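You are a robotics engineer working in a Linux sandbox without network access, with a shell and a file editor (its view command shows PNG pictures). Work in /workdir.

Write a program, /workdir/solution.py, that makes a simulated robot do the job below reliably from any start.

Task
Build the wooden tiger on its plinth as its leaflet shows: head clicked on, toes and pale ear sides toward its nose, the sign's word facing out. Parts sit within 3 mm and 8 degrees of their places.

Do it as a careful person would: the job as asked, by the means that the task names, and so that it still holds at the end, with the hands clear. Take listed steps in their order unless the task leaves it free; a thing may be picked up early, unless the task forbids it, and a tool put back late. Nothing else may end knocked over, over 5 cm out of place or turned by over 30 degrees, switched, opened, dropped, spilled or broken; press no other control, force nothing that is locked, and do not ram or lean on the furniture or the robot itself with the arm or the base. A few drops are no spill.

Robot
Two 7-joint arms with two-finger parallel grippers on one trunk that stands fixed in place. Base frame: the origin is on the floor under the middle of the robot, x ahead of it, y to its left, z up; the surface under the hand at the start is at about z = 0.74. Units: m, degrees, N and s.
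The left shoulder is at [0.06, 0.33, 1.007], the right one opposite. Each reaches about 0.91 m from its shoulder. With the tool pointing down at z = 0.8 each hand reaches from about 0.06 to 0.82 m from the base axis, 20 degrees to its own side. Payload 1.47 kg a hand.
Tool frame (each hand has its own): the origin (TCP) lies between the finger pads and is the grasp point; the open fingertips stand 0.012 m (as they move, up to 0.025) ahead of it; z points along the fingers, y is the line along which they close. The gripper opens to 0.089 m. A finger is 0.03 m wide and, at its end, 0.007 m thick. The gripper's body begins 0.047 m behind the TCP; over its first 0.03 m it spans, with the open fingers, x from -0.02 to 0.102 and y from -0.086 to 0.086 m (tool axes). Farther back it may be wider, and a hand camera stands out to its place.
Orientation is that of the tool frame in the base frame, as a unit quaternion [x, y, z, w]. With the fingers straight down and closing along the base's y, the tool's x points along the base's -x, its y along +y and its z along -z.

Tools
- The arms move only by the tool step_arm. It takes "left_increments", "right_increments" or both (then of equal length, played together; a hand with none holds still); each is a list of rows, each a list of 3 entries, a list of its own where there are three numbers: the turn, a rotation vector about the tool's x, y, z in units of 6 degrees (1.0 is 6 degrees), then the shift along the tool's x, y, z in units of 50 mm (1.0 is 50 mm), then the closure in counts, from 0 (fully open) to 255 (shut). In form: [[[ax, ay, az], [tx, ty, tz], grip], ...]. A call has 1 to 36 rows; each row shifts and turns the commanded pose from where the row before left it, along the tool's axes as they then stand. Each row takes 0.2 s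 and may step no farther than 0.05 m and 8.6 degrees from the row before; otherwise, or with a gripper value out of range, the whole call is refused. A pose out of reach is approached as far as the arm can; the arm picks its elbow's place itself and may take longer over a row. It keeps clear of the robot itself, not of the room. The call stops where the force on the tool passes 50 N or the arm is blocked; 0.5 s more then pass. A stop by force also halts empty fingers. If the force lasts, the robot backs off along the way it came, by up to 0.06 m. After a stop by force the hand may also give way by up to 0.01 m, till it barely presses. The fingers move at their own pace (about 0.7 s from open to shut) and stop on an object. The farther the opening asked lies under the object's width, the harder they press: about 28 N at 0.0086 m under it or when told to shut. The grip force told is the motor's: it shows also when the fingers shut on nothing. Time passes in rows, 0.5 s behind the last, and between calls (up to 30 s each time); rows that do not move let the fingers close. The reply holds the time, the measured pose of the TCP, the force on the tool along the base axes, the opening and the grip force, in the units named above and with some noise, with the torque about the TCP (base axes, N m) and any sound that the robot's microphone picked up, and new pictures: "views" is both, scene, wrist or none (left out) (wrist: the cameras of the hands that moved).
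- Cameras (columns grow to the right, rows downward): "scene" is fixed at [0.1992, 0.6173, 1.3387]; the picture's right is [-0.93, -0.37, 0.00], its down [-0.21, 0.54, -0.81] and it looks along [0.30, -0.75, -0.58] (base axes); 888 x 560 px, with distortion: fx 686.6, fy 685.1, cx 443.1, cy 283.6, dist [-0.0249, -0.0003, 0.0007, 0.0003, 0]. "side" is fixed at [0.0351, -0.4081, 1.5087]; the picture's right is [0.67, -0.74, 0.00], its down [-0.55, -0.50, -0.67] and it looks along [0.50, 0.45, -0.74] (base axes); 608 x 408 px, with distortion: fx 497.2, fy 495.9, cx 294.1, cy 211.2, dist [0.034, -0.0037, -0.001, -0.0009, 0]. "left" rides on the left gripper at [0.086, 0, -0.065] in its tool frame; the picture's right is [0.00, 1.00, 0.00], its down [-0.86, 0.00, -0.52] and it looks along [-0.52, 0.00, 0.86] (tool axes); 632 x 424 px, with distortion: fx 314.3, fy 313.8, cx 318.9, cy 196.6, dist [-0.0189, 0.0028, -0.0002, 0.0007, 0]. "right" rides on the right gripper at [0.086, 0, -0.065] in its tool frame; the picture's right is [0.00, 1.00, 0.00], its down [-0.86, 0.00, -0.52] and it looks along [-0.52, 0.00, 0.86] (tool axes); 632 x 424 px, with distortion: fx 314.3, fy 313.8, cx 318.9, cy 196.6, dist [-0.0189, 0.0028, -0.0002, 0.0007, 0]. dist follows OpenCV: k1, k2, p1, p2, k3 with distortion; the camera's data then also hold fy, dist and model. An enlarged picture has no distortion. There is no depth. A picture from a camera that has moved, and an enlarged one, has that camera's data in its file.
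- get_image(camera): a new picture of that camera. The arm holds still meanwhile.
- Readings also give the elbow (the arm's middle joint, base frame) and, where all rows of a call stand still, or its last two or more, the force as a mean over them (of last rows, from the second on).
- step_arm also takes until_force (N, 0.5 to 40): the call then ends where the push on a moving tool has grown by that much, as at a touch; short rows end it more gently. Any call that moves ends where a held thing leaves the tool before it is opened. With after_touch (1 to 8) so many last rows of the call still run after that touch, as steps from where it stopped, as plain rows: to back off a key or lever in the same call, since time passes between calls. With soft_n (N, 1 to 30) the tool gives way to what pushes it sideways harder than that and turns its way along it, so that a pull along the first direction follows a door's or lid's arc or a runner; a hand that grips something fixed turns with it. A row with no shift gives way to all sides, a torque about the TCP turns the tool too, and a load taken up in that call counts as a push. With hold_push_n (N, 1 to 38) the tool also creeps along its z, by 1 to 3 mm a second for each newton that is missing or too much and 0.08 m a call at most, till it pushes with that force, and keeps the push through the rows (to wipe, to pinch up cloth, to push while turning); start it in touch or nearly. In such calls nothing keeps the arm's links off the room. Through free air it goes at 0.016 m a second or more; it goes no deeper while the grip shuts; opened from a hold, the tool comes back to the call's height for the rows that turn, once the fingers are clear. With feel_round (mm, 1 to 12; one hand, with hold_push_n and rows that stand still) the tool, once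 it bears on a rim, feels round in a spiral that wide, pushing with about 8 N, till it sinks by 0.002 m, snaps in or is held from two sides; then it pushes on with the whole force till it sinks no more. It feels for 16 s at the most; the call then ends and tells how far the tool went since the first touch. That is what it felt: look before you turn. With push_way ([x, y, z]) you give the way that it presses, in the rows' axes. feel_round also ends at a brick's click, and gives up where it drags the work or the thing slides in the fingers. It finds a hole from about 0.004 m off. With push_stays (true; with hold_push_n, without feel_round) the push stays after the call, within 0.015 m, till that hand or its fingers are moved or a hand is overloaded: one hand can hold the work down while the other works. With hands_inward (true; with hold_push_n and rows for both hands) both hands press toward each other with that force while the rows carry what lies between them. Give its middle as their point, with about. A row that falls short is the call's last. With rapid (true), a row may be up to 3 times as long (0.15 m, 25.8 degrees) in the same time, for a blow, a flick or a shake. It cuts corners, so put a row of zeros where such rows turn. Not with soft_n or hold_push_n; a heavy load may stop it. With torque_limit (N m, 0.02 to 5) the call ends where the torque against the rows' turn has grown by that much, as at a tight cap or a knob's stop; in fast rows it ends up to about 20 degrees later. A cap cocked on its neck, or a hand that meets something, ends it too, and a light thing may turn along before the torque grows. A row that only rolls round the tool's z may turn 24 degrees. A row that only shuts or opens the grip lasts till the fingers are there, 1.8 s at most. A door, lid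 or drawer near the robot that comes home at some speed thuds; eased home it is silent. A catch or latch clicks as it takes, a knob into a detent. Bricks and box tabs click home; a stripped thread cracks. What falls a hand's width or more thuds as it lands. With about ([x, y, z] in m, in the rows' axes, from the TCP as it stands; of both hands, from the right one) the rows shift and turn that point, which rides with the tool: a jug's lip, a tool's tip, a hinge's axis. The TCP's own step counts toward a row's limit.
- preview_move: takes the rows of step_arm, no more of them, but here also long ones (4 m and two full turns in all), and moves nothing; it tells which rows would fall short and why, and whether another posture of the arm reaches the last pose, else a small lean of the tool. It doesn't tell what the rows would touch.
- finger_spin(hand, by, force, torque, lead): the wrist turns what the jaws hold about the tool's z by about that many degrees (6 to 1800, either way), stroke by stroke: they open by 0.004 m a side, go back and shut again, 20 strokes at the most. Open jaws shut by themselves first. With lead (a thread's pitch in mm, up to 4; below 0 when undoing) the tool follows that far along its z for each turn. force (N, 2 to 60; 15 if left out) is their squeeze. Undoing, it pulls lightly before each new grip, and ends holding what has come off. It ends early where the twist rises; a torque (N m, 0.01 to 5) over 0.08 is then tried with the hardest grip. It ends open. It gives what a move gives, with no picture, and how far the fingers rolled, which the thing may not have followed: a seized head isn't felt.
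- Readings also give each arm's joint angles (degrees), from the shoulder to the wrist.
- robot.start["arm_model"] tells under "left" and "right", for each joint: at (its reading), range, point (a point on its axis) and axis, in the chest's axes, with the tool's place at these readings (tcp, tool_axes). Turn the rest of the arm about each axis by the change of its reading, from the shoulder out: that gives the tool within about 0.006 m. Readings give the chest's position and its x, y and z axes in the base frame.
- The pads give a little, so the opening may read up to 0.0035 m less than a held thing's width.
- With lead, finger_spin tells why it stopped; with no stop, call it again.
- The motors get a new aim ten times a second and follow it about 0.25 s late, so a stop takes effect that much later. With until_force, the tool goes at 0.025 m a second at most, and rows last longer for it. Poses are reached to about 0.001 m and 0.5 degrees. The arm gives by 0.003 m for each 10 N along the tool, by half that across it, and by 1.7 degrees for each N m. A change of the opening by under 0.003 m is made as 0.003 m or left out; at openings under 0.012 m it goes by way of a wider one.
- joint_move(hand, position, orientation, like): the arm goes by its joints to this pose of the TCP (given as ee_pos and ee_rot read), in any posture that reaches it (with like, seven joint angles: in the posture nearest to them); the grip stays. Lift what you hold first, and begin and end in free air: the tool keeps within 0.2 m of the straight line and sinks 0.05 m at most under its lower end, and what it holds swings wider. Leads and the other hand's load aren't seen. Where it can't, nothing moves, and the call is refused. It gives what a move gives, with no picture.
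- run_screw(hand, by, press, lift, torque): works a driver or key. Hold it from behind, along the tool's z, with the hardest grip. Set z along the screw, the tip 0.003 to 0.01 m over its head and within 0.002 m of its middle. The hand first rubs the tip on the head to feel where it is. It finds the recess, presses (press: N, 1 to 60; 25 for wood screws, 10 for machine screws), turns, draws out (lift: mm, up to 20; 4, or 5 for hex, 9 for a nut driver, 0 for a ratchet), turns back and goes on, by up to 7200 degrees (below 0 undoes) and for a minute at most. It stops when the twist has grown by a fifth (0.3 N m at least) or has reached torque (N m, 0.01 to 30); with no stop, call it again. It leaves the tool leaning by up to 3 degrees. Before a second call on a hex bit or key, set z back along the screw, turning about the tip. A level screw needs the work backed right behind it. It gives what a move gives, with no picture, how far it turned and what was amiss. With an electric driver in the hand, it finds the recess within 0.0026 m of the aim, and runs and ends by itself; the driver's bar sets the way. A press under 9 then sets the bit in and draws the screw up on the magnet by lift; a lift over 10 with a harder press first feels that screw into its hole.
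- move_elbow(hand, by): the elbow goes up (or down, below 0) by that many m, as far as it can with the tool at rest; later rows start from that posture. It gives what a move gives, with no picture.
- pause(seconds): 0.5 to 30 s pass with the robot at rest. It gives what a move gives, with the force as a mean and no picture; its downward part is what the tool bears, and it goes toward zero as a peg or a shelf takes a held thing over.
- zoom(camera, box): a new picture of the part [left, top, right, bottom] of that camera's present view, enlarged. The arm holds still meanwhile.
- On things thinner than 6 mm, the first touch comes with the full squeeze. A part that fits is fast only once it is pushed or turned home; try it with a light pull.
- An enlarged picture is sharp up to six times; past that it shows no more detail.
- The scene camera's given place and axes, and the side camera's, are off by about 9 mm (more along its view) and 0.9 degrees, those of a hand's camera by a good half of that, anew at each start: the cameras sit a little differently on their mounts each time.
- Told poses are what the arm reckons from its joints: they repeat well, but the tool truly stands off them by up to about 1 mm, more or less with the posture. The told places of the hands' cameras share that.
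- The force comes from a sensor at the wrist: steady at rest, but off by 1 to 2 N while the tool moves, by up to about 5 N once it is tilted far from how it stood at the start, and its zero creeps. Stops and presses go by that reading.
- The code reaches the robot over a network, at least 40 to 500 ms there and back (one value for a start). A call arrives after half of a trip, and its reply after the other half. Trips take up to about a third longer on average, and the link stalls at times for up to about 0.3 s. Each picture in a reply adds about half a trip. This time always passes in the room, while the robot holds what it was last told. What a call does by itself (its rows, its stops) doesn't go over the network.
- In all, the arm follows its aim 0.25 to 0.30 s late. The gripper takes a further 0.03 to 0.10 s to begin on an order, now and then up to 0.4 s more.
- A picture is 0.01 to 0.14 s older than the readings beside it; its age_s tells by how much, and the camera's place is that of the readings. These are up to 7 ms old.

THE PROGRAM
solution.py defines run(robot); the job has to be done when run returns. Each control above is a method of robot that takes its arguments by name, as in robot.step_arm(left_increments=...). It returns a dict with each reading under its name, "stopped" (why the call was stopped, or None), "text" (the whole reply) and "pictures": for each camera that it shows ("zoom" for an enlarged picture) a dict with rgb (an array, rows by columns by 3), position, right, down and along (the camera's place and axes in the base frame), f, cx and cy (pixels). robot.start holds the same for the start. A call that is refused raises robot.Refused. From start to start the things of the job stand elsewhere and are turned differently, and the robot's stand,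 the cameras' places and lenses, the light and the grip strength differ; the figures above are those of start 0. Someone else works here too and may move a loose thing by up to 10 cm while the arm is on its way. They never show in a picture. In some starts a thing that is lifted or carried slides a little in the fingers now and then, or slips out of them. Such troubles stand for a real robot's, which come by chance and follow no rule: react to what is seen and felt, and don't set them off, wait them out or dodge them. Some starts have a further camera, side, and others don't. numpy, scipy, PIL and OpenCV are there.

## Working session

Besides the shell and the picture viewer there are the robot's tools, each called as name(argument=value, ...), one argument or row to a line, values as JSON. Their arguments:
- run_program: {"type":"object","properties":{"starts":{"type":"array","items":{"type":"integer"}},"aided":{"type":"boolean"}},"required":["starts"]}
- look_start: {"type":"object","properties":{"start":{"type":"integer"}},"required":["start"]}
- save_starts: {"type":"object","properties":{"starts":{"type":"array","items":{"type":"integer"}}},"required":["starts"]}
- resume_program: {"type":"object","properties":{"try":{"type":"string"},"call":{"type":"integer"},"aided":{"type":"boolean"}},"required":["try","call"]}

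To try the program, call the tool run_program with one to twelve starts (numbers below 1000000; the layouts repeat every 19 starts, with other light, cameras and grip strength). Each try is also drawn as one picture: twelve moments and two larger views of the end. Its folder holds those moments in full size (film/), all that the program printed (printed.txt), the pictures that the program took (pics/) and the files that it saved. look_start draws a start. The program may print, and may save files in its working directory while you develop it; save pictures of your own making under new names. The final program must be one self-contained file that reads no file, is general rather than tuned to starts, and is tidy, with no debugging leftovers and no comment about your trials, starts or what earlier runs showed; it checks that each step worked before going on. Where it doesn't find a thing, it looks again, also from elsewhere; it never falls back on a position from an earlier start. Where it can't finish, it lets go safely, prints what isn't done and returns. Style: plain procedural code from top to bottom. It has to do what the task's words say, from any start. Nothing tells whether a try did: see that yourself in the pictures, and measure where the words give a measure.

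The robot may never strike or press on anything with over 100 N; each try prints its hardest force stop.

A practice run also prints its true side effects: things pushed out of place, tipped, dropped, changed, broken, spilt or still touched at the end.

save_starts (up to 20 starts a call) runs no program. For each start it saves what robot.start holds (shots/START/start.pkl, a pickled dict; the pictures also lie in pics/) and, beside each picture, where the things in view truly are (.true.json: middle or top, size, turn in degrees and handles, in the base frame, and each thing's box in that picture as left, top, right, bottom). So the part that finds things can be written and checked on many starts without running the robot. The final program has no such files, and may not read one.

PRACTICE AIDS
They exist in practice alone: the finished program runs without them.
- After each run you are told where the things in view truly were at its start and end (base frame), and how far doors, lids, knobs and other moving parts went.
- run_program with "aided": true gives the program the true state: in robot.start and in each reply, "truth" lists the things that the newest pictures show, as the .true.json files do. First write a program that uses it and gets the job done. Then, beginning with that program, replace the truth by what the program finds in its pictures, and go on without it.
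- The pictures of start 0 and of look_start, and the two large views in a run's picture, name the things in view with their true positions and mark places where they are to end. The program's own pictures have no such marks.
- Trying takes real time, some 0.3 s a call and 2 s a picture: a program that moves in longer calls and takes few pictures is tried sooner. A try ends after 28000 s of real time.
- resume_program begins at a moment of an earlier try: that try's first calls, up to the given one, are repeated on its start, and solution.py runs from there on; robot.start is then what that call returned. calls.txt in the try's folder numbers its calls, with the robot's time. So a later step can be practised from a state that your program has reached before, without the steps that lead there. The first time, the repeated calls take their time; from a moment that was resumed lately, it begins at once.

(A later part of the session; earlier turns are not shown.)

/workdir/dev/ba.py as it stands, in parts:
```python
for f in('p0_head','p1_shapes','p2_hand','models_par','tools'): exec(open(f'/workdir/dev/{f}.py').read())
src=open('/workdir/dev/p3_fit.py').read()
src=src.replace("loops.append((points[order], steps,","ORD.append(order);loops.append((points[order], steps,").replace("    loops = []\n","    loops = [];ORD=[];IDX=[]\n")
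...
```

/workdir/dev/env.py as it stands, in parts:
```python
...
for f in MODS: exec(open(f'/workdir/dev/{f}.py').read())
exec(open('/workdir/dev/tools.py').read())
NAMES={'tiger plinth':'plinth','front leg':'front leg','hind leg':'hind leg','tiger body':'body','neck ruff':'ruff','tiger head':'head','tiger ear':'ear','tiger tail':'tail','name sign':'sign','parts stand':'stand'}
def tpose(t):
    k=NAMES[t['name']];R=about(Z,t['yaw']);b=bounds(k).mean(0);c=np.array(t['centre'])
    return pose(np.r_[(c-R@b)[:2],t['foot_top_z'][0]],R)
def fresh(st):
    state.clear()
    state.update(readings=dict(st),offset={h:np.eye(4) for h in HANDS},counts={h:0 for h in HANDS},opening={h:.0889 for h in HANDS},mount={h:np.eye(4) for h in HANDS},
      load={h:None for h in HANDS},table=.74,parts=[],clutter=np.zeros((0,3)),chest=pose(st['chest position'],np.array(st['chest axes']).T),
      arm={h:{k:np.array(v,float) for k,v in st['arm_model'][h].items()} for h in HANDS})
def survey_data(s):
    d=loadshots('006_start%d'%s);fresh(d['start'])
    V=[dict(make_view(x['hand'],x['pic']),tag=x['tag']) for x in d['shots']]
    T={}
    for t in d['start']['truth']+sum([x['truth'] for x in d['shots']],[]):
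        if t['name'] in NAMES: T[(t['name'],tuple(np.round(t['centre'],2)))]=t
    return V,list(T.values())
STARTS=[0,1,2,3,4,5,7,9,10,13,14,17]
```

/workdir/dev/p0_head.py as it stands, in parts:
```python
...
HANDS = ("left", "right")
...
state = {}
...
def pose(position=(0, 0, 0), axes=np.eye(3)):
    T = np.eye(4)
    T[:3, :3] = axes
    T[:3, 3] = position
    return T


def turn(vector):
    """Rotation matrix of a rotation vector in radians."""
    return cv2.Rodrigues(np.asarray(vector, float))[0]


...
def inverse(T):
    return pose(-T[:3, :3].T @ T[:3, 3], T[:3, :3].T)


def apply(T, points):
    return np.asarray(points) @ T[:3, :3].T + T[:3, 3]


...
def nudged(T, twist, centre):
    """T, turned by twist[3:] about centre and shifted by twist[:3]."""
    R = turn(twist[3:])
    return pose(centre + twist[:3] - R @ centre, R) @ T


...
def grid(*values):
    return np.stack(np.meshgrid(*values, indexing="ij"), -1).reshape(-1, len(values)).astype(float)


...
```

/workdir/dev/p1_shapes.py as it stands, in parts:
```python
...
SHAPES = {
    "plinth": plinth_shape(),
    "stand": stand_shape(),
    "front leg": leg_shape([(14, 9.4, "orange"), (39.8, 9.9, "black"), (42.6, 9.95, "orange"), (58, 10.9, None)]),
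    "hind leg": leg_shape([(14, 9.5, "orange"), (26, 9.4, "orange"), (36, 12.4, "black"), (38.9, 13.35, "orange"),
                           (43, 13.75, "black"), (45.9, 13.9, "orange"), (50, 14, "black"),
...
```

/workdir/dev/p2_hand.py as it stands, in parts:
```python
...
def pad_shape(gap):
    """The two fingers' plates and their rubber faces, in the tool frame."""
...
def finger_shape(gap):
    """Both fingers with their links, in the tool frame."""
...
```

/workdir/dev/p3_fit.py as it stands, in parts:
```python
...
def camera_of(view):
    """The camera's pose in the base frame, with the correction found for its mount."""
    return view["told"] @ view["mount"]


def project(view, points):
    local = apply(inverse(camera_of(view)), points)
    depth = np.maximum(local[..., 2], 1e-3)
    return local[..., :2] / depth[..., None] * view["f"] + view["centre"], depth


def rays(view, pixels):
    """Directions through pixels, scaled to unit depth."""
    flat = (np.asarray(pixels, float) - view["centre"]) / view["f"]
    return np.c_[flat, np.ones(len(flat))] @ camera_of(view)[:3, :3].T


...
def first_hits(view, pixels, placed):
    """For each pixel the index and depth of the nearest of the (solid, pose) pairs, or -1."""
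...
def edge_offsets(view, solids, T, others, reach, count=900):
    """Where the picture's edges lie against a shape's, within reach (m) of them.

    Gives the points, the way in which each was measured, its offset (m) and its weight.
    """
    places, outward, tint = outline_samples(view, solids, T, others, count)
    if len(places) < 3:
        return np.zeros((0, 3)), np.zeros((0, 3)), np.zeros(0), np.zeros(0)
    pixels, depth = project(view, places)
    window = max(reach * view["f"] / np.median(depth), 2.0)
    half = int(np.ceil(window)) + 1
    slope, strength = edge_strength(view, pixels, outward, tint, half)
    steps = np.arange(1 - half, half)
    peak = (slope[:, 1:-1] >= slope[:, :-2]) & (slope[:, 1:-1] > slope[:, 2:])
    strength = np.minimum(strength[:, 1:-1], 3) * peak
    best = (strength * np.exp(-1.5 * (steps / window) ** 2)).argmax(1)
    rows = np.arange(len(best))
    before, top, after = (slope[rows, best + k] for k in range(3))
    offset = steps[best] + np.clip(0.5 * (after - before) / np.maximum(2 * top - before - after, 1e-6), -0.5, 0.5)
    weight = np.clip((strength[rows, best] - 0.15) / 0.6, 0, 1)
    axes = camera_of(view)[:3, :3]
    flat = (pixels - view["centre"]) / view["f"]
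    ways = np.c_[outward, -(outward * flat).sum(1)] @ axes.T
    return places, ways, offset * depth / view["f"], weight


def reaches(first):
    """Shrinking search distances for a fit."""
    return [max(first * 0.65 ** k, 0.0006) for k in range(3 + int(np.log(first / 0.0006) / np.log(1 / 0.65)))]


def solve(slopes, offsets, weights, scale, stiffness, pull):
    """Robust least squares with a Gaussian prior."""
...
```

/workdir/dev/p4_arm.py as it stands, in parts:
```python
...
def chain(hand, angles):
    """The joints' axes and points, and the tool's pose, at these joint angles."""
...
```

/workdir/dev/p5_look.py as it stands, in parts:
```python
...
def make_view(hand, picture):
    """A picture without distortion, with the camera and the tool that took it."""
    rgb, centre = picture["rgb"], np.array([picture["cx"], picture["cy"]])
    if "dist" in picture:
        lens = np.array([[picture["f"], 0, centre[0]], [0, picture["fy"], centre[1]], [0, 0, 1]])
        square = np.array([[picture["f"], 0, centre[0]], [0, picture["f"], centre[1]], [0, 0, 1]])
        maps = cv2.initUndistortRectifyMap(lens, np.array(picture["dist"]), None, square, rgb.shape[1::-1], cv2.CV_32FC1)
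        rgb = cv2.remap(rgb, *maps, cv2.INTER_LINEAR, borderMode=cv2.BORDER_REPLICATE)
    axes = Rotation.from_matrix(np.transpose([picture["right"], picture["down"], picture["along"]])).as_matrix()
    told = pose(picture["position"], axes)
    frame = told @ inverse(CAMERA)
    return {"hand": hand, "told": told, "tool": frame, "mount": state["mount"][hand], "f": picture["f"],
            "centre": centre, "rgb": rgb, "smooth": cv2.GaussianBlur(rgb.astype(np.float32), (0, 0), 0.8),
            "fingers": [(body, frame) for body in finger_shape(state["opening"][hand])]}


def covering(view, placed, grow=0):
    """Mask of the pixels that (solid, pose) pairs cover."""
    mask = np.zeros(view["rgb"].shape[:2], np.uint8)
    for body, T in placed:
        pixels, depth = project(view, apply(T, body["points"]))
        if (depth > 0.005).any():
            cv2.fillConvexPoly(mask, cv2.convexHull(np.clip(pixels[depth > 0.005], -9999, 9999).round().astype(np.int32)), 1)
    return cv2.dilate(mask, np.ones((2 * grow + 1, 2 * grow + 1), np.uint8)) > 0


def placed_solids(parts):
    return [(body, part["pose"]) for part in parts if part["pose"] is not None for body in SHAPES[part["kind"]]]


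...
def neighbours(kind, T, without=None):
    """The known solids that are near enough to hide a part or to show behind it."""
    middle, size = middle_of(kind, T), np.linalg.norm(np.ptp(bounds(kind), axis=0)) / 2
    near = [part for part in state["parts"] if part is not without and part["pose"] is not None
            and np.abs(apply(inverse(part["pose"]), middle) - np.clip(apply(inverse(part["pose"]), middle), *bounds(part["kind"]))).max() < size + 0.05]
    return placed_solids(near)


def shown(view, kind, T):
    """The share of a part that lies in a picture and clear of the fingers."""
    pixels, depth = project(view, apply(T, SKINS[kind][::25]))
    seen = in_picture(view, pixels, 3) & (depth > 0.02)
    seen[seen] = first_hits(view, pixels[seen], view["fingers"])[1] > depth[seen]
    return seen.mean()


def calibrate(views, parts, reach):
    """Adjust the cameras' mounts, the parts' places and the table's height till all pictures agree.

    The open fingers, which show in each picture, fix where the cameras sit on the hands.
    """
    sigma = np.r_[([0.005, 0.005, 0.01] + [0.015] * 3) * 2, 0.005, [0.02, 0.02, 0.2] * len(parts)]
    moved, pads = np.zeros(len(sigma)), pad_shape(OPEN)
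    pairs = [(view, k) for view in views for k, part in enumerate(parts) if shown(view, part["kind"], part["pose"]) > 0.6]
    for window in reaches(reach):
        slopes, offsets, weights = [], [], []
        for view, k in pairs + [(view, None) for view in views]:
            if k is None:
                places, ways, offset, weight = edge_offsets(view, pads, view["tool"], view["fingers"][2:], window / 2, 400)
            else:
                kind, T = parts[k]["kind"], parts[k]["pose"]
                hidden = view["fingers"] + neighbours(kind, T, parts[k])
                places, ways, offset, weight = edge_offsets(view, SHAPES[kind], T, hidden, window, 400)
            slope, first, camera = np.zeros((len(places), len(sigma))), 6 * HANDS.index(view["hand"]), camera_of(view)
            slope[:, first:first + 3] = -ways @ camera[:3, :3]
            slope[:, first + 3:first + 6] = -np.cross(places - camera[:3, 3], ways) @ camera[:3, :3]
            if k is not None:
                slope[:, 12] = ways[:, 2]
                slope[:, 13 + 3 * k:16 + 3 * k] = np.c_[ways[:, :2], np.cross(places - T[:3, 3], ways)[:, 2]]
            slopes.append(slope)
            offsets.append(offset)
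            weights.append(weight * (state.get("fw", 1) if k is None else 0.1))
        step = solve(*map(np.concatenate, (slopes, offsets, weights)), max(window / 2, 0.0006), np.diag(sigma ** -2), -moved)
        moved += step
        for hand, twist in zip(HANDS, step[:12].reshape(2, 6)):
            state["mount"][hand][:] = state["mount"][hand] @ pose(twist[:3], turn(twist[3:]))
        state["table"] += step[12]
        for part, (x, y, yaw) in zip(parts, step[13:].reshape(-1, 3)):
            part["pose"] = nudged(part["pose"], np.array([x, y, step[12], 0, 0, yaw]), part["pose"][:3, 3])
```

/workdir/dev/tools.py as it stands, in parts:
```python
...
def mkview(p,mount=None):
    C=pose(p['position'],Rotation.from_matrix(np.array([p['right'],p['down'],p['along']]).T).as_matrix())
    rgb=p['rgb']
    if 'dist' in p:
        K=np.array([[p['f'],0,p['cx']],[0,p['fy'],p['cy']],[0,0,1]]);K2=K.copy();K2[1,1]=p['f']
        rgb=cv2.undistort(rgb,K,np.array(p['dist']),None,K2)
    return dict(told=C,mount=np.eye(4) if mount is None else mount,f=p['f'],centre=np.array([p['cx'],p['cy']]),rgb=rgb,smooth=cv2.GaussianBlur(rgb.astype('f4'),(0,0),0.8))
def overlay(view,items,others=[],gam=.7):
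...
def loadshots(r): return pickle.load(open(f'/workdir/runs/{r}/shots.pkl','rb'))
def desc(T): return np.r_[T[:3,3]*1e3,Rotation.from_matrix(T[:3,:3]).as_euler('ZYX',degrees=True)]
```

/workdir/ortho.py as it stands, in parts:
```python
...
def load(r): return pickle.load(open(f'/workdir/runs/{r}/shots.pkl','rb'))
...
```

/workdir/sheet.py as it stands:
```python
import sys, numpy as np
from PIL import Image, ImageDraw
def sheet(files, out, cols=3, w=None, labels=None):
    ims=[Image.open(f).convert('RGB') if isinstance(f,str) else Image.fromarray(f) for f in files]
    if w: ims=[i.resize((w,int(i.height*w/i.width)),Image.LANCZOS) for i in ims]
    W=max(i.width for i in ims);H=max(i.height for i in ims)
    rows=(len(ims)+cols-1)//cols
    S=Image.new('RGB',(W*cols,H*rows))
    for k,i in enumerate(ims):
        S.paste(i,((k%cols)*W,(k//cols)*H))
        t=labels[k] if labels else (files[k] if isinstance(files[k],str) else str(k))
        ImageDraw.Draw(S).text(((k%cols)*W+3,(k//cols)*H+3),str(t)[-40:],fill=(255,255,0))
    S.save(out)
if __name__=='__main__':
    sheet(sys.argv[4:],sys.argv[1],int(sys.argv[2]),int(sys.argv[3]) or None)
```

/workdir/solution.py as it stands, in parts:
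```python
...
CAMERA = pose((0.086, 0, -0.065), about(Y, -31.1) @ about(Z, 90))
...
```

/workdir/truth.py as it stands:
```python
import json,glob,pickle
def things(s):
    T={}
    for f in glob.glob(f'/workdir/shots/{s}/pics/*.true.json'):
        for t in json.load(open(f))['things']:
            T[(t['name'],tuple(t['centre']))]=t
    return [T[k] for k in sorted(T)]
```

```bash
cd /workdir/dev; python3 - <<'E'
s=open('p3_fit.py').read()
s=s.replace('''    return view["told"] @ view["mount"]
''','''    return view["told"] @ view["correction"]["mount"]


def focal(view):
    return view["f"] * view["correction"]["lens"]
''').replace('* view["f"] + view','* focal(view) + view').replace('/ view["f"]','/ focal(view)').replace('reach * view["f"]','reach * focal(view)')
open('p3_fit.py','w').write(s)
s=open('p5_look.py').read()
s=s.replace('"mount": state["mount"][hand]','"correction": state["correction"][hand]')
i=s.index('def calibrate')
s=s[:i]+'''def calibrate(views, parts, reach):
    """Adjust the cameras' mounts and lenses, the parts' places and the table's height till all pictures agree.

    The open fingers, which show in each picture, fix where the cameras sit on the hands.
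    """
    sigma = np.r_[[0.005, 0.005, 0.01, 0.015, 0.015, 0.015, 0.02] * 2, 0.005, [0.02, 0.02, 0.2] * len(parts)]
    moved, pads = np.zeros(len(sigma)), pad_shape(OPEN)
    pairs = [(view, k) for view in views for k, part in enumerate(parts) if shown(view, part["kind"], part["pose"]) > 0.6]
    for window in reaches(reach):
        slopes, offsets, weights = [], [], []
        for view, k in pairs + [(view, None) for view in views]:
            if k is None:
                places, ways, offset, weight = edge_offsets(view, pads, view["tool"], view["fingers"][2:], window / 2, 400)
            else:
                kind, T = parts[k]["kind"], parts[k]["pose"]
                hidden = view["fingers"] + neighbours(kind, T, parts[k])
                places, ways, offset, weight = edge_offsets(view, SHAPES[kind], T, hidden, window, 400)
            slope, first, camera = np.zeros((len(places), len(sigma))), 7 * HANDS.index(view["hand"]), camera_of(view)
            local, way = apply(inverse(camera), places), ways @ camera[:3, :3]
            slope[:, first:first + 7] = -np.c_[way, np.cross(local, way), way[:, 2] * local[:, 2]]
            if k is not None:
                slope[:, 14] = ways[:, 2]
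                slope[:, 15 + 3 * k:18 + 3 * k] = np.c_[ways[:, :2], np.cross(places - T[:3, 3], ways)[:, 2]]
            slopes.append(slope)
            offsets.append(offset)
            weights.append(weight * (1 if k is None else 0.1))
        step = solve(*map(np.concatenate, (slopes, offsets, weights)), max(window / 2, 0.0006), np.diag(sigma ** -2), -moved)
        moved += step
        for hand, change in zip(HANDS, step[:14].reshape(2, 7)):
            correction = state["correction"][hand]
            correction["mount"] = correction["mount"] @ pose(change[:3], turn(change[3:6]))
            correction["lens"] *= 1 + change[6]
        state["table"] += step[14]
        for part, (x, y, yaw) in zip(parts, step[15:].reshape(-1, 3)):
            part["pose"] = nudged(part["pose"], np.array([x, y, step[14], 0, 0, yaw]), part["pose"][:3, 3])
'''
open('p5_look.py','w').write(s)
s=open('env.py').read()
s=s.replace("mount={h:np.eye(4) for h in HANDS}","correction={h:dict(mount=np.eye(4),lens=1.) for h in HANDS}")
open('env.py','w').write(s)
s=open('tools.py').read()
s=s.replace("mount=np.eye(4) if mount is None else mount","correction=dict(mount=np.eye(4) if mount is None else mount,lens=1.)")
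open('tools.py','w').write(s)
E
cd ..; cat > /tmp/t.py <<'E'
MODS=('p0_head','p1_shapes','p2_hand','p3_fit','p4_arm','p5_look')
exec(open('/workdir/dev/env.py').read())
res={}
g=lambda:np.array([np.r_[desc(state['correction'][h]['mount']),state['correction'][h]['lens']*100-100] for h in HANDS])
for s in STARTS:
    V,T=survey_data(s)
    P=[dict(kind=NAMES[t['name']],pose=tpose(t)) for t in T if t['name']!='tiger tail'];P0=[p['pose'].copy() for p in P]
    state['parts']=P
    t=time.time();calibrate([v for v in V if v['tag']=='survey'],[p for p in P if p['kind']=='plinth'],.02);t1=time.time()-t
    a=g();za=state['table']
    t=time.time();calibrate([v for v in V if v['tag']=='survey'],P,.004);t2=time.time()-t
    b=g();zb=state['table']
    calibrate(V,P,.0015)
    c=g()
    E=np.array([desc(p['pose'])[:4]-desc(q)[:4] for p,q in zip(P,P0)])
    print(s,round(za*1e3,1),round(zb*1e3,1),round(state['table']*1e3,1),'lens',c[:,6],'err mean',E.mean(0)[:2],'max',np.abs(E).max(0)[:2],'survey',np.abs(np.array(b)-c).max(0))
    res[s]=dict(correction=state['correction'],parts=P,table=state['table'])
pickle.dump(res,open('/workdir/keep/surv.pkl','wb'))
E
python3 /tmp/t.py
```

```text
0 742.0 742.1 742.1 lens [-0.29 -0.54] err mean [ 0.09 -0.3 ] max [0.76 1.2 ] survey [0.01 0.03 0.07 0.04 0.02 0.02 0.11]
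1 738.9 737.1 737.8 lens [-0.13 -0.19] err mean [0.52 0.04] max [1.19 1.56] survey [0.07 0.03 0.22 0.06 0.04 0.02 0.23]
2 741.6 741.8 741.0 lens [ 0.04 -0.25] err mean [-0.75  0.23] max [1.4  0.85] survey [0.05 0.08 0.39 0.01 0.02 0.05 0.28]
3 739.9 738.0 739.0 lens [ 0.08 -0.51] err mean [ 0.34 -0.85] max [1.28 1.46] survey [0.02 0.07 0.41 0.02 0.02 0.03 0.41]
4 740.7 740.1 740.4 lens [ 0.08 -0.03] err mean [-0.06 -0.76] max [0.75 1.47] survey [0.01 0.03 0.28 0.01 0.   0.01 0.27]
5 741.5 741.9 740.8 lens [ 0.11 -0.07] err mean [0.3  0.62] max [0.76 1.41] survey [0.13 0.2  0.13 0.08 0.02 0.12 0.08]
7 740.8 740.8 741.0 lens [-0.13 -0.28] err mean [ 0.16 -0.01] max [0.75 0.77] survey [0.04 0.02 0.09 0.05 0.01 0.02 0.1 ]
9 737.6 732.1 735.8 lens [-0.47 -0.18] err mean [-0.42  0.84] max [1.83 2.35] survey [0.08 0.35 1.49 0.03 0.06 0.19 1.35]
10 743.5 747.4 746.0 lens [-0.46  0.2 ] err mean [0.59 1.4 ] max [1.47 3.89] survey [0.04 0.15 0.5  0.   0.02 0.09 0.52]
13 738.4 734.9 737.0 lens [ 0.27 -0.19] err mean [-0.72  0.27] max [1.64 1.58] survey [0.11 0.22 0.83 0.07 0.03 0.11 0.78]
14 739.1 738.8 738.2 lens [0.57 0.46] err mean [ 1.42 -0.91] max [2.34 1.69] survey [0.07 0.14 0.02 0.08 0.03 0.08 0.06]
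17 738.3 737.6 737.9 lens [-0.03 -0.84] err mean [-0.18 -0.09] max [0.94 1.38] survey [0.07 0.06 0.19 0.05 0.02 0.02 0.16]
```

```bash
cd /workdir; cat > dev/cal6.py <<'E'
MODS=('p0_head','p1_shapes','p2_hand','p3_fit','p4_arm','p5_look')
exec(open('/workdir/dev/env.py').read())
def cal(views, parts, reach, sl=.02, sv=(.0007,.0026), sj=1e-6):
    n=len(parts);o=15+3*n;oj=o+6*len(views)
    sigma = np.r_[[0.005, 0.005, 0.01, 0.015, 0.015, 0.015, sl] * 2, 0.005, [0.02, 0.02, 0.2] * len(parts),([sv[0]]*3+[sv[1]]*3)*len(views),[sj]*14]
    moved, pads = np.zeros(len(sigma)), pad_shape(OPEN)
    pairs = [(i, k) for i,view in enumerate(views) for k, part in enumerate(parts) if shown(view, part["kind"], part["pose"]) > 0.6]
    for window in reaches(reach)+[.0006]*2:
        slopes, offsets, weights = [], [], []
        for i, k in pairs + [(i, None) for i in range(len(views))]:
            view=views[i]
            if k is None:
                places, ways, offset, weight = edge_offsets(view, pads, view["tool"], view["fingers"][2:], window / 2, 400)
            else:
                kind, T = parts[k]["kind"], parts[k]["pose"]
                hidden = view["fingers"] + neighbours(kind, T, parts[k])
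                places, ways, offset, weight = edge_offsets(view, SHAPES[kind], T, hidden, window, 400)
            hi=HANDS.index(view["hand"])
            slope, first, camera = np.zeros((len(places), len(sigma))), 7 * hi, camera_of(view)
            local, way = apply(inverse(camera), places), ways @ camera[:3, :3]
            slope[:, first:first + 7] = -np.c_[way, np.cross(local, way), way[:, 2] * local[:, 2]]
            if k is not None:
                slope[:, 14] = ways[:, 2]
                slope[:, 15 + 3 * k:18 + 3 * k] = np.c_[ways[:, :2], np.cross(places - T[:3, 3], ways)[:, 2]]
                slope[:,o+6*i:o+6*i+6]=-np.c_[ways,np.cross(places-view['tool'][:3,3],ways)]
                for j in range(7): slope[:,oj+7*hi+j]=-(np.cross(view['ax'][j],places-view['pt'][j])*ways).sum(1)
            slopes.append(slope);offsets.append(offset);weights.append(weight * (1 if k is None else 0.3))
        S,O,W=map(np.concatenate, (slopes, offsets, weights))
        step = solve(S,O,W, max(window / 2, 0.0004), np.diag(sigma ** -2), -moved)
        moved += step
        for hand, change in zip(HANDS, step[:14].reshape(2, 7)):
            correction = state["correction"][hand]
            correction["mount"] = correction["mount"] @ pose(change[:3], turn(change[3:6]))
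            correction["lens"] *= 1 + change[6]
        state["table"] += step[14]
        for part, (x, y, yaw) in zip(parts, step[15:o].reshape(-1, 3)):
            part["pose"] = nudged(part["pose"], np.array([x, y, step[14], 0, 0, yaw]), part["pose"][:3, 3])
        for v,tw in zip(views,step[o:oj].reshape(-1,6)):
            dj=step[oj:].reshape(2,7)[HANDS.index(v['hand'])]
            tw=tw+np.r_[dj@np.cross(v['ax'],v['tool'][:3,3]-v['pt']),dj@v['ax']]
            v['told']=nudged(v['told'],tw,v['tool'][:3,3]);v['tool']=v['told']@inverse(CAMERA);v['fingers']=[(b,v['tool']) for b,_ in v['fingers']]
    return moved[o:oj].reshape(-1,6),moved[oj:].reshape(2,7),np.median(np.abs(O[(W>.1)&(W<.5)]))*1e3
res=pickle.load(open('/workdir/keep/surv.pkl','rb'))
import copy
for kw in (dict(),dict(sl=1e-6),dict(sl=1e-6,sj=.003,sv=(.0002,.0005))):
  print(kw)
  for s in (0,1,9,10,13,17):
    V,T=survey_data(s);sh=loadshots('006_start%d'%s)['shots']
    for v,x in zip(V,sh): v['ax'],v['pt'],_=chain(v['hand'],np.array(x['q']))
    P=[dict(kind=NAMES[t['name']],pose=tpose(t)) for t in T if t['name']!='tiger tail'];P0=[p['pose'].copy() for p in P]
    state['parts']=P
    for h in HANDS: state['correction'][h]['mount']=res[s]['correction'][h]['mount']
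    tw,dj,r=cal(V,P,.006,**kw)
    E=np.array([desc(p['pose'])[:4]-desc(q)[:4] for p,q in zip(P,P0)])
    print(s,round(state['table']*1e3,1),'res',round(r,3),'lens',np.array([state['correction'][h]['lens']*100-100 for h in HANDS]),'err',E.mean(0)[:2],np.abs(E).max(0)[:2],'view rms',np.sqrt((tw**2).mean(0))*[1e3,1e3,1e3,57,57,57],np.degrees(dj).ravel() if 'sj' in kw else '')
E
python3 dev/cal6.py
```

```text
{}
0 738.5 res 0.327 lens [-0.36 -0.12] err [-0.32  0.02] [0.78 0.99] view rms [0.41 0.68 0.49 0.11 0.12 0.04] 
1 738.5 res 0.282 lens [0.2 0.3] err [0.15 0.3 ] [0.74 1.06] view rms [0.44 0.55 0.42 0.09 0.09 0.08] 
9 738.6 res 0.269 lens [-0.15  0.04] err [-0.63  0.77] [1.12 2.23] view rms [0.41 0.4  0.5  0.19 0.11 0.1 ] 
10 740.1 res 0.247 lens [-0.14 -0.16] err [-0.08  0.76] [0.93 1.36] view rms [0.44 0.94 0.64 0.17 0.13 0.08] 
13 738.5 res 0.298 lens [ 0.1  -0.07] err [-0.17  0.54] [1.21 1.83] view rms [0.41 0.51 0.39 0.07 0.08 0.05] 
17 739.4 res 0.338 lens [-0.14 -0.38] err [-0.56  0.14] [1.29 0.89] view rms [0.46 0.49 0.65 0.07 0.09 0.06] 
{'sl': 1e-06}
0 738.0 res 0.334 lens [-0.  0.] err [-0.27 -0.11] [0.72 1.07] view rms [0.33 0.73 0.43 0.09 0.12 0.04] 
1 739.0 res 0.285 lens [0. 0.] err [0.2  0.28] [0.8  1.13] view rms [0.46 0.55 0.36 0.08 0.09 0.08] 
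9 738.5 res 0.268 lens [-0.  0.] err [-0.63  0.7 ] [1.12 2.17] view rms [0.42 0.44 0.47 0.2  0.11 0.1 ] 
10 739.9 res 0.247 lens [-0. -0.] err [-0.09  0.77] [0.92 1.3 ] view rms [0.42 0.97 0.66 0.17 0.13 0.08] 
13 738.5 res 0.299 lens [ 0. -0.] err [-0.17  0.58] [1.23 1.92] view rms [0.41 0.49 0.46 0.08 0.08 0.06] 
17 738.8 res 0.34 lens [ 0. -0.] err [-0.56  0.26] [1.31 0.88] view rms [0.47 0.48 0.77 0.08 0.09 0.06] 
{'sl': 1e-06, 'sj': 0.003, 'sv': (0.0002, 0.0005)}
0 736.9 res 0.348 lens [-0. -0.] err [ 0.38 -0.4 ] [1.09 1.22] view rms [0.11 0.19 0.08 0.02 0.01 0.01] [-0.1   0.21  0.05 -0.02 -0.06 -0.15  0.   -0.16  0.04  0.03  0.06  0.09 -0.   -0.13]
1 738.2 res 0.293 lens [-0.  0.] err [-0.56 -0.03] [1.17 0.57] view rms [0.15 0.12 0.11 0.02 0.02 0.02] [ 0.02  0.11  0.1   0.11  0.01 -0.11  0.16 -0.08  0.01  0.2   0.06  0.03  0.02 -0.02]
9 737.2 res 0.278 lens [-0.  0.] err [ 0.55 -0.84] [1.83 1.96] view rms [0.17 0.13 0.2  0.02 0.02 0.02] [-0.19  0.33  0.13 -0.05  0.29 -0.4   0.09 -0.23  0.04  0.05  0.15 -0.   -0.16  0.1 ]
10 737.8 res 0.261 lens [-0.  0.] err [-0.37 -0.64] [1.72 1.09] view rms [0.13 0.15 0.14 0.02 0.01 0.03] [ 0.07  0.23  0.04  0.14 -0.1  -0.16  0.05 -0.26  0.08  0.09  0.06 -0.11  0.13 -0.02]
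13 738.8 res 0.31 lens [-0. -0.] err [ 0.43 -0.58] [1.31 1.35] view rms [0.14 0.17 0.07 0.02 0.02 0.02] [ 0.09  0.06  0.04 -0.   -0.03 -0.15  0.09 -0.02 -0.13 -0.05  0.05 -0.05 -0.05  0.03]
17 738.1 res 0.351 lens [-0. -0.] err [-0.52 -0.44] [1.38 1.35] view rms [0.16 0.12 0.09 0.01 0.02 0.02] [ 0.08  0.22  0.04  0.03  0.02 -0.09 -0.02 -0.1   0.07  0.09 -0.11  0.    0.05  0.09]
```

```bash
cd /workdir/dev; python3 - <<'E'
s=open('p3_fit.py').read()
s=s.replace('''    return view["told"] @ view["correction"]["mount"]


def focal(view):
    return view["f"] * view["correction"]["lens"]
''','''    return view["tool"] @ state["camera"][view["hand"]]
''').replace('focal(view)','view["f"]').replace('''"""The camera's pose in the base frame, with the correction found for its mount."""''','''"""The camera's pose in the base frame."""''')
open('p3_fit.py','w').write(s)
s=open('p5_look.py').read()
i=s.index('    told = pose(picture');j=s.index('def covering')
s=s[:i]+'''    return {"hand": hand, "tool": pose(picture["position"], axes) @ inverse(CAMERA), "f": picture["f"], "centre": centre,
            "rgb": rgb, "smooth": cv2.GaussianBlur(rgb.astype(np.float32), (0, 0), 0.8),
            "fingers": finger_shape(state["opening"][hand])}


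def fingers_in(view):
    return [(body, view["tool"]) for body in view["fingers"]]


'''+s[j:]
s=s.replace('first_hits(view, pixels[seen], view["fingers"])','first_hits(view, pixels[seen], fingers_in(view))')
i=s.index('def calibrate')
s=s[:i]+'''def calibrate(views, parts, reach):
    """Adjust the cameras' mounts, the table's height and the parts' places till all pictures agree.

    The open fingers show in each picture and fix where the cameras sit on the hands.
    Each picture's own pose may give by as much as the arm's reckoning is off.
    """
    sigma = np.r_[[0.005, 0.005, 0.01, 0.015, 0.015, 0.015] * 2, 0.002,
                  ([0.0007] * 3 + [0.0026] * 3) * len(views), [0.02, 0.02, 0.2] * len(parts)]
    blocks = np.cumsum([12, 1, 6 * len(views)])
    moved, pads = np.zeros(len(sigma)), pad_shape(OPEN)
    pairs = [(i, k) for i, view in enumerate(views) for k, part in enumerate(parts)
             if shown(view, part["kind"], part["pose"]) > 0.6]
    for window in reaches(reach):
        rows = []
        for i, k in pairs + [(i, None) for i in range(len(views))]:
            view, camera = views[i], camera_of(views[i])
            if k is None:
                places, ways, offset, weight = edge_offsets(view, pads, view["tool"], fingers_in(view)[2:], window / 2)
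            else:
                kind, T = parts[k]["kind"], parts[k]["pose"]
                hidden = fingers_in(view) + neighbours(kind, T, parts[k])
                places, ways, offset, weight = edge_offsets(view, SHAPES[kind], T, hidden, window, 400)
            slope = np.zeros((len(places), len(sigma)))
            mounts, table, own, placing = np.split(slope, blocks, 1)
            way, first = ways @ camera[:3, :3], 6 * HANDS.index(view["hand"])
            mounts[:, first:first + 6] = -np.c_[way, np.cross(apply(inverse(camera), places), way)]
            if k is not None:
                table[:, 0] = ways[:, 2]
                own[:, 6 * i:6 * i + 6] = -np.c_[ways, np.cross(places - view["tool"][:3, 3], ways)]
                placing[:, 3 * k:3 * k + 3] = np.c_[ways[:, :2], np.cross(places - T[:3, 3], ways)[:, 2]]
            rows.append((slope, offset, weight * (0.5 if k is None else 0.1)))
        step = solve(*map(np.concatenate, zip(*rows)), max(window / 2, 0.0005), np.diag(sigma ** -2), -moved)
        moved += step
        mounts, table, own, placing = np.split(step, blocks)
        state["table"] += table[0]
        for hand, twist in zip(HANDS, mounts.reshape(2, 6)):
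            state["camera"][hand] = state["camera"][hand] @ pose(twist[:3], turn(twist[3:]))
        for view, twist in zip(views, own.reshape(-1, 6)):
            view["tool"] = nudged(view["tool"], twist, view["tool"][:3, 3])
        for part, (x, y, yaw) in zip(parts, placing.reshape(-1, 3)):
            part["pose"] = nudged(part["pose"], np.array([x, y, table[0], 0, 0, yaw]), part["pose"][:3, 3])
'''
open('p5_look.py','w').write(s)
s=open('env.py').read()
s=s.replace("correction={h:dict(mount=np.eye(4),lens=1.) for h in HANDS}","camera={h:CAMERA.copy() for h in HANDS}")
open('env.py','w').write(s)
E
cd ..; cat > /tmp/t.py <<'E'
MODS=('p0_head','p1_shapes','p2_hand','p3_fit','p4_arm','p5_look')
exec(open('/workdir/dev/env.py').read())
res={};C={}
for s in STARTS:
    V,T=survey_data(s);V=[v for v in V if v['tag']=='survey']
    P=[dict(kind=NAMES[t['name']],pose=tpose(t)) for t in T if t['name']!='tiger tail'];P0=[p['pose'].copy() for p in P]
    state['parts']=P
    t=time.time();calibrate(V,[p for p in P if p['kind']=='plinth'],.02);za=state['table']
    for p in P: p['pose'][2,3]+=(za-.74)*(p['kind']!='plinth')
    calibrate(V,P,.004)
    E=np.array([desc(p['pose'])[:4]-desc(q)[:4] for p,q in zip(P,P0)])
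    print(s,round(time.time()-t,1),round(za*1e3,1),round(state['table']*1e3,1),'err mean',E.mean(0)[:2],'max',np.abs(E).max(0)[:2])
    res[s]=dict(camera=state['camera'],parts=P,table=state['table'])
    for v in V:
        px=grid(range(4,628,3),range(4,420,3));pl=placed_solids(P)+fingers_in(v)
        idx=first_hits(v,px,pl)[0];I=idx.reshape(208,-1);ok=(ndimage.minimum_filter(I,3)==ndimage.maximum_filter(I,3)).ravel()
        d=rays(v,px);c=camera_of(v)[:3,3];W=c+d*((.74-c[2])/d[:,2])[:,None]
        tb=(idx<0)&ok&(W[:,0]>.33)&(W[:,0]<.58)&(W[:,1]>-.17)&(W[:,1]<.3)
        rgb=v['smooth'][px[:,1].astype(int),px[:,0].astype(int)];ref=np.median(rgb[tb],0);r=(rgb+4)/(ref+4)
        F=np.c_[np.log(r[:,0]/r[:,1]),np.log(r[:,1]/r[:,2]),np.log(r.mean(1))]
        C.setdefault('table',[]).append(F[tb][::10])
        col=np.array([b['colour'] for b,_ in pl[:-6]]+['finger']*6+['none'])[idx]
        for k in ('orange','green','wood','white','black','finger'): C.setdefault(k,[]).append(F[(col==k)&ok])
pickle.dump(res,open('/workdir/keep/surv.pkl','wb'))
for k in C:
    F=np.concatenate(C[k]);print(k,len(F));print(np.percentile(F,[1,5,25,50,75,95,99],axis=0).T)
E
python3 /tmp/t.py
```

```text
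0 2.6 738.3 737.5 err mean [ 0.22 -0.41] max [0.72 1.44]
1 2.5 739.3 739.2 err mean [0.17 0.22] max [0.71 0.96]
2 2.5 738.5 738.7 err mean [-0.55  0.39] max [1.11 0.88]
3 2.5 738.9 738.6 err mean [ 0.34 -0.45] max [1.16 1.  ]
4 2.7 739.7 739.6 err mean [-0.22 -0.33] max [0.74 1.05]
5 2.5 739.7 739.4 err mean [0.32 0.67] max [0.7  1.19]
7 2.9 739.5 739.2 err mean [0.11 0.12] max [0.6 0.9]
9 2.7 737.6 738.3 err mean [-0.73  0.61] max [1.15 1.95]
10 2.3 740.9 739.7 err mean [0.38 0.56] max [0.81 1.  ]
13 2.2 738.5 738.6 err mean [-0.39  0.48] max [1.08 1.82]
14 2.3 739.0 739.3 err mean [ 0.87 -0.38] max [1.63 0.93]
17 2.7 738.0 738.9 err mean [-0.26  0.35] max [0.99 0.94]
table 25513
[[-0.04 -0.03 -0.01 -0.    0.    0.01  0.13]
 [-0.05 -0.03 -0.01 -0.    0.01  0.02  0.11]
 [-0.56 -0.33 -0.08 -0.    0.05  0.11  0.16]]
orange 22990
[[ 0.23  0.38  0.52  0.58  0.61  0.65  0.67]
 [ 0.09  0.27  0.59  0.8   1.01  1.53  2.13]
 [-1.14 -0.88 -0.51 -0.22  0.1   0.31  0.46]]
green 47320
[[-0.47 -0.44 -0.4  -0.36 -0.32 -0.27 -0.25]
 [ 0.14  0.16  0.22  0.27  0.32  0.37  0.41]
 [-0.62 -0.44 -0.25 -0.18 -0.1  -0.02  0.02]]
wood 31493
[[ 0.13  0.14  0.17  0.18  0.2   0.22  0.24]
 [ 0.1   0.13  0.18  0.22  0.25  0.28  0.3 ]
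 [-0.25 -0.04  0.15  0.23  0.31  0.4   0.45]]
white 1685
[[-0.06 -0.04 -0.01  0.    0.02  0.03  0.07]
 [-0.12 -0.08 -0.05 -0.04 -0.02  0.    0.05]
 [-0.26 -0.01  0.4   0.6   0.68  0.77  0.79]]
black 194
[[-0.    0.01  0.07  0.15  0.22  0.26  0.31]
 [-0.1  -0.08 -0.02  0.11  0.24  0.35  0.43]
 [-1.5  -1.42 -1.27 -1.09 -0.83 -0.58 -0.32]]
finger 246052
[[-0.17 -0.11 -0.06 -0.04 -0.01  0.03  0.07]
 [-0.2  -0.16 -0.11 -0.07 -0.04  0.    0.04]
 [-2.7  -2.25 -1.61 -1.38 -1.18 -0.95  0.09]]
```

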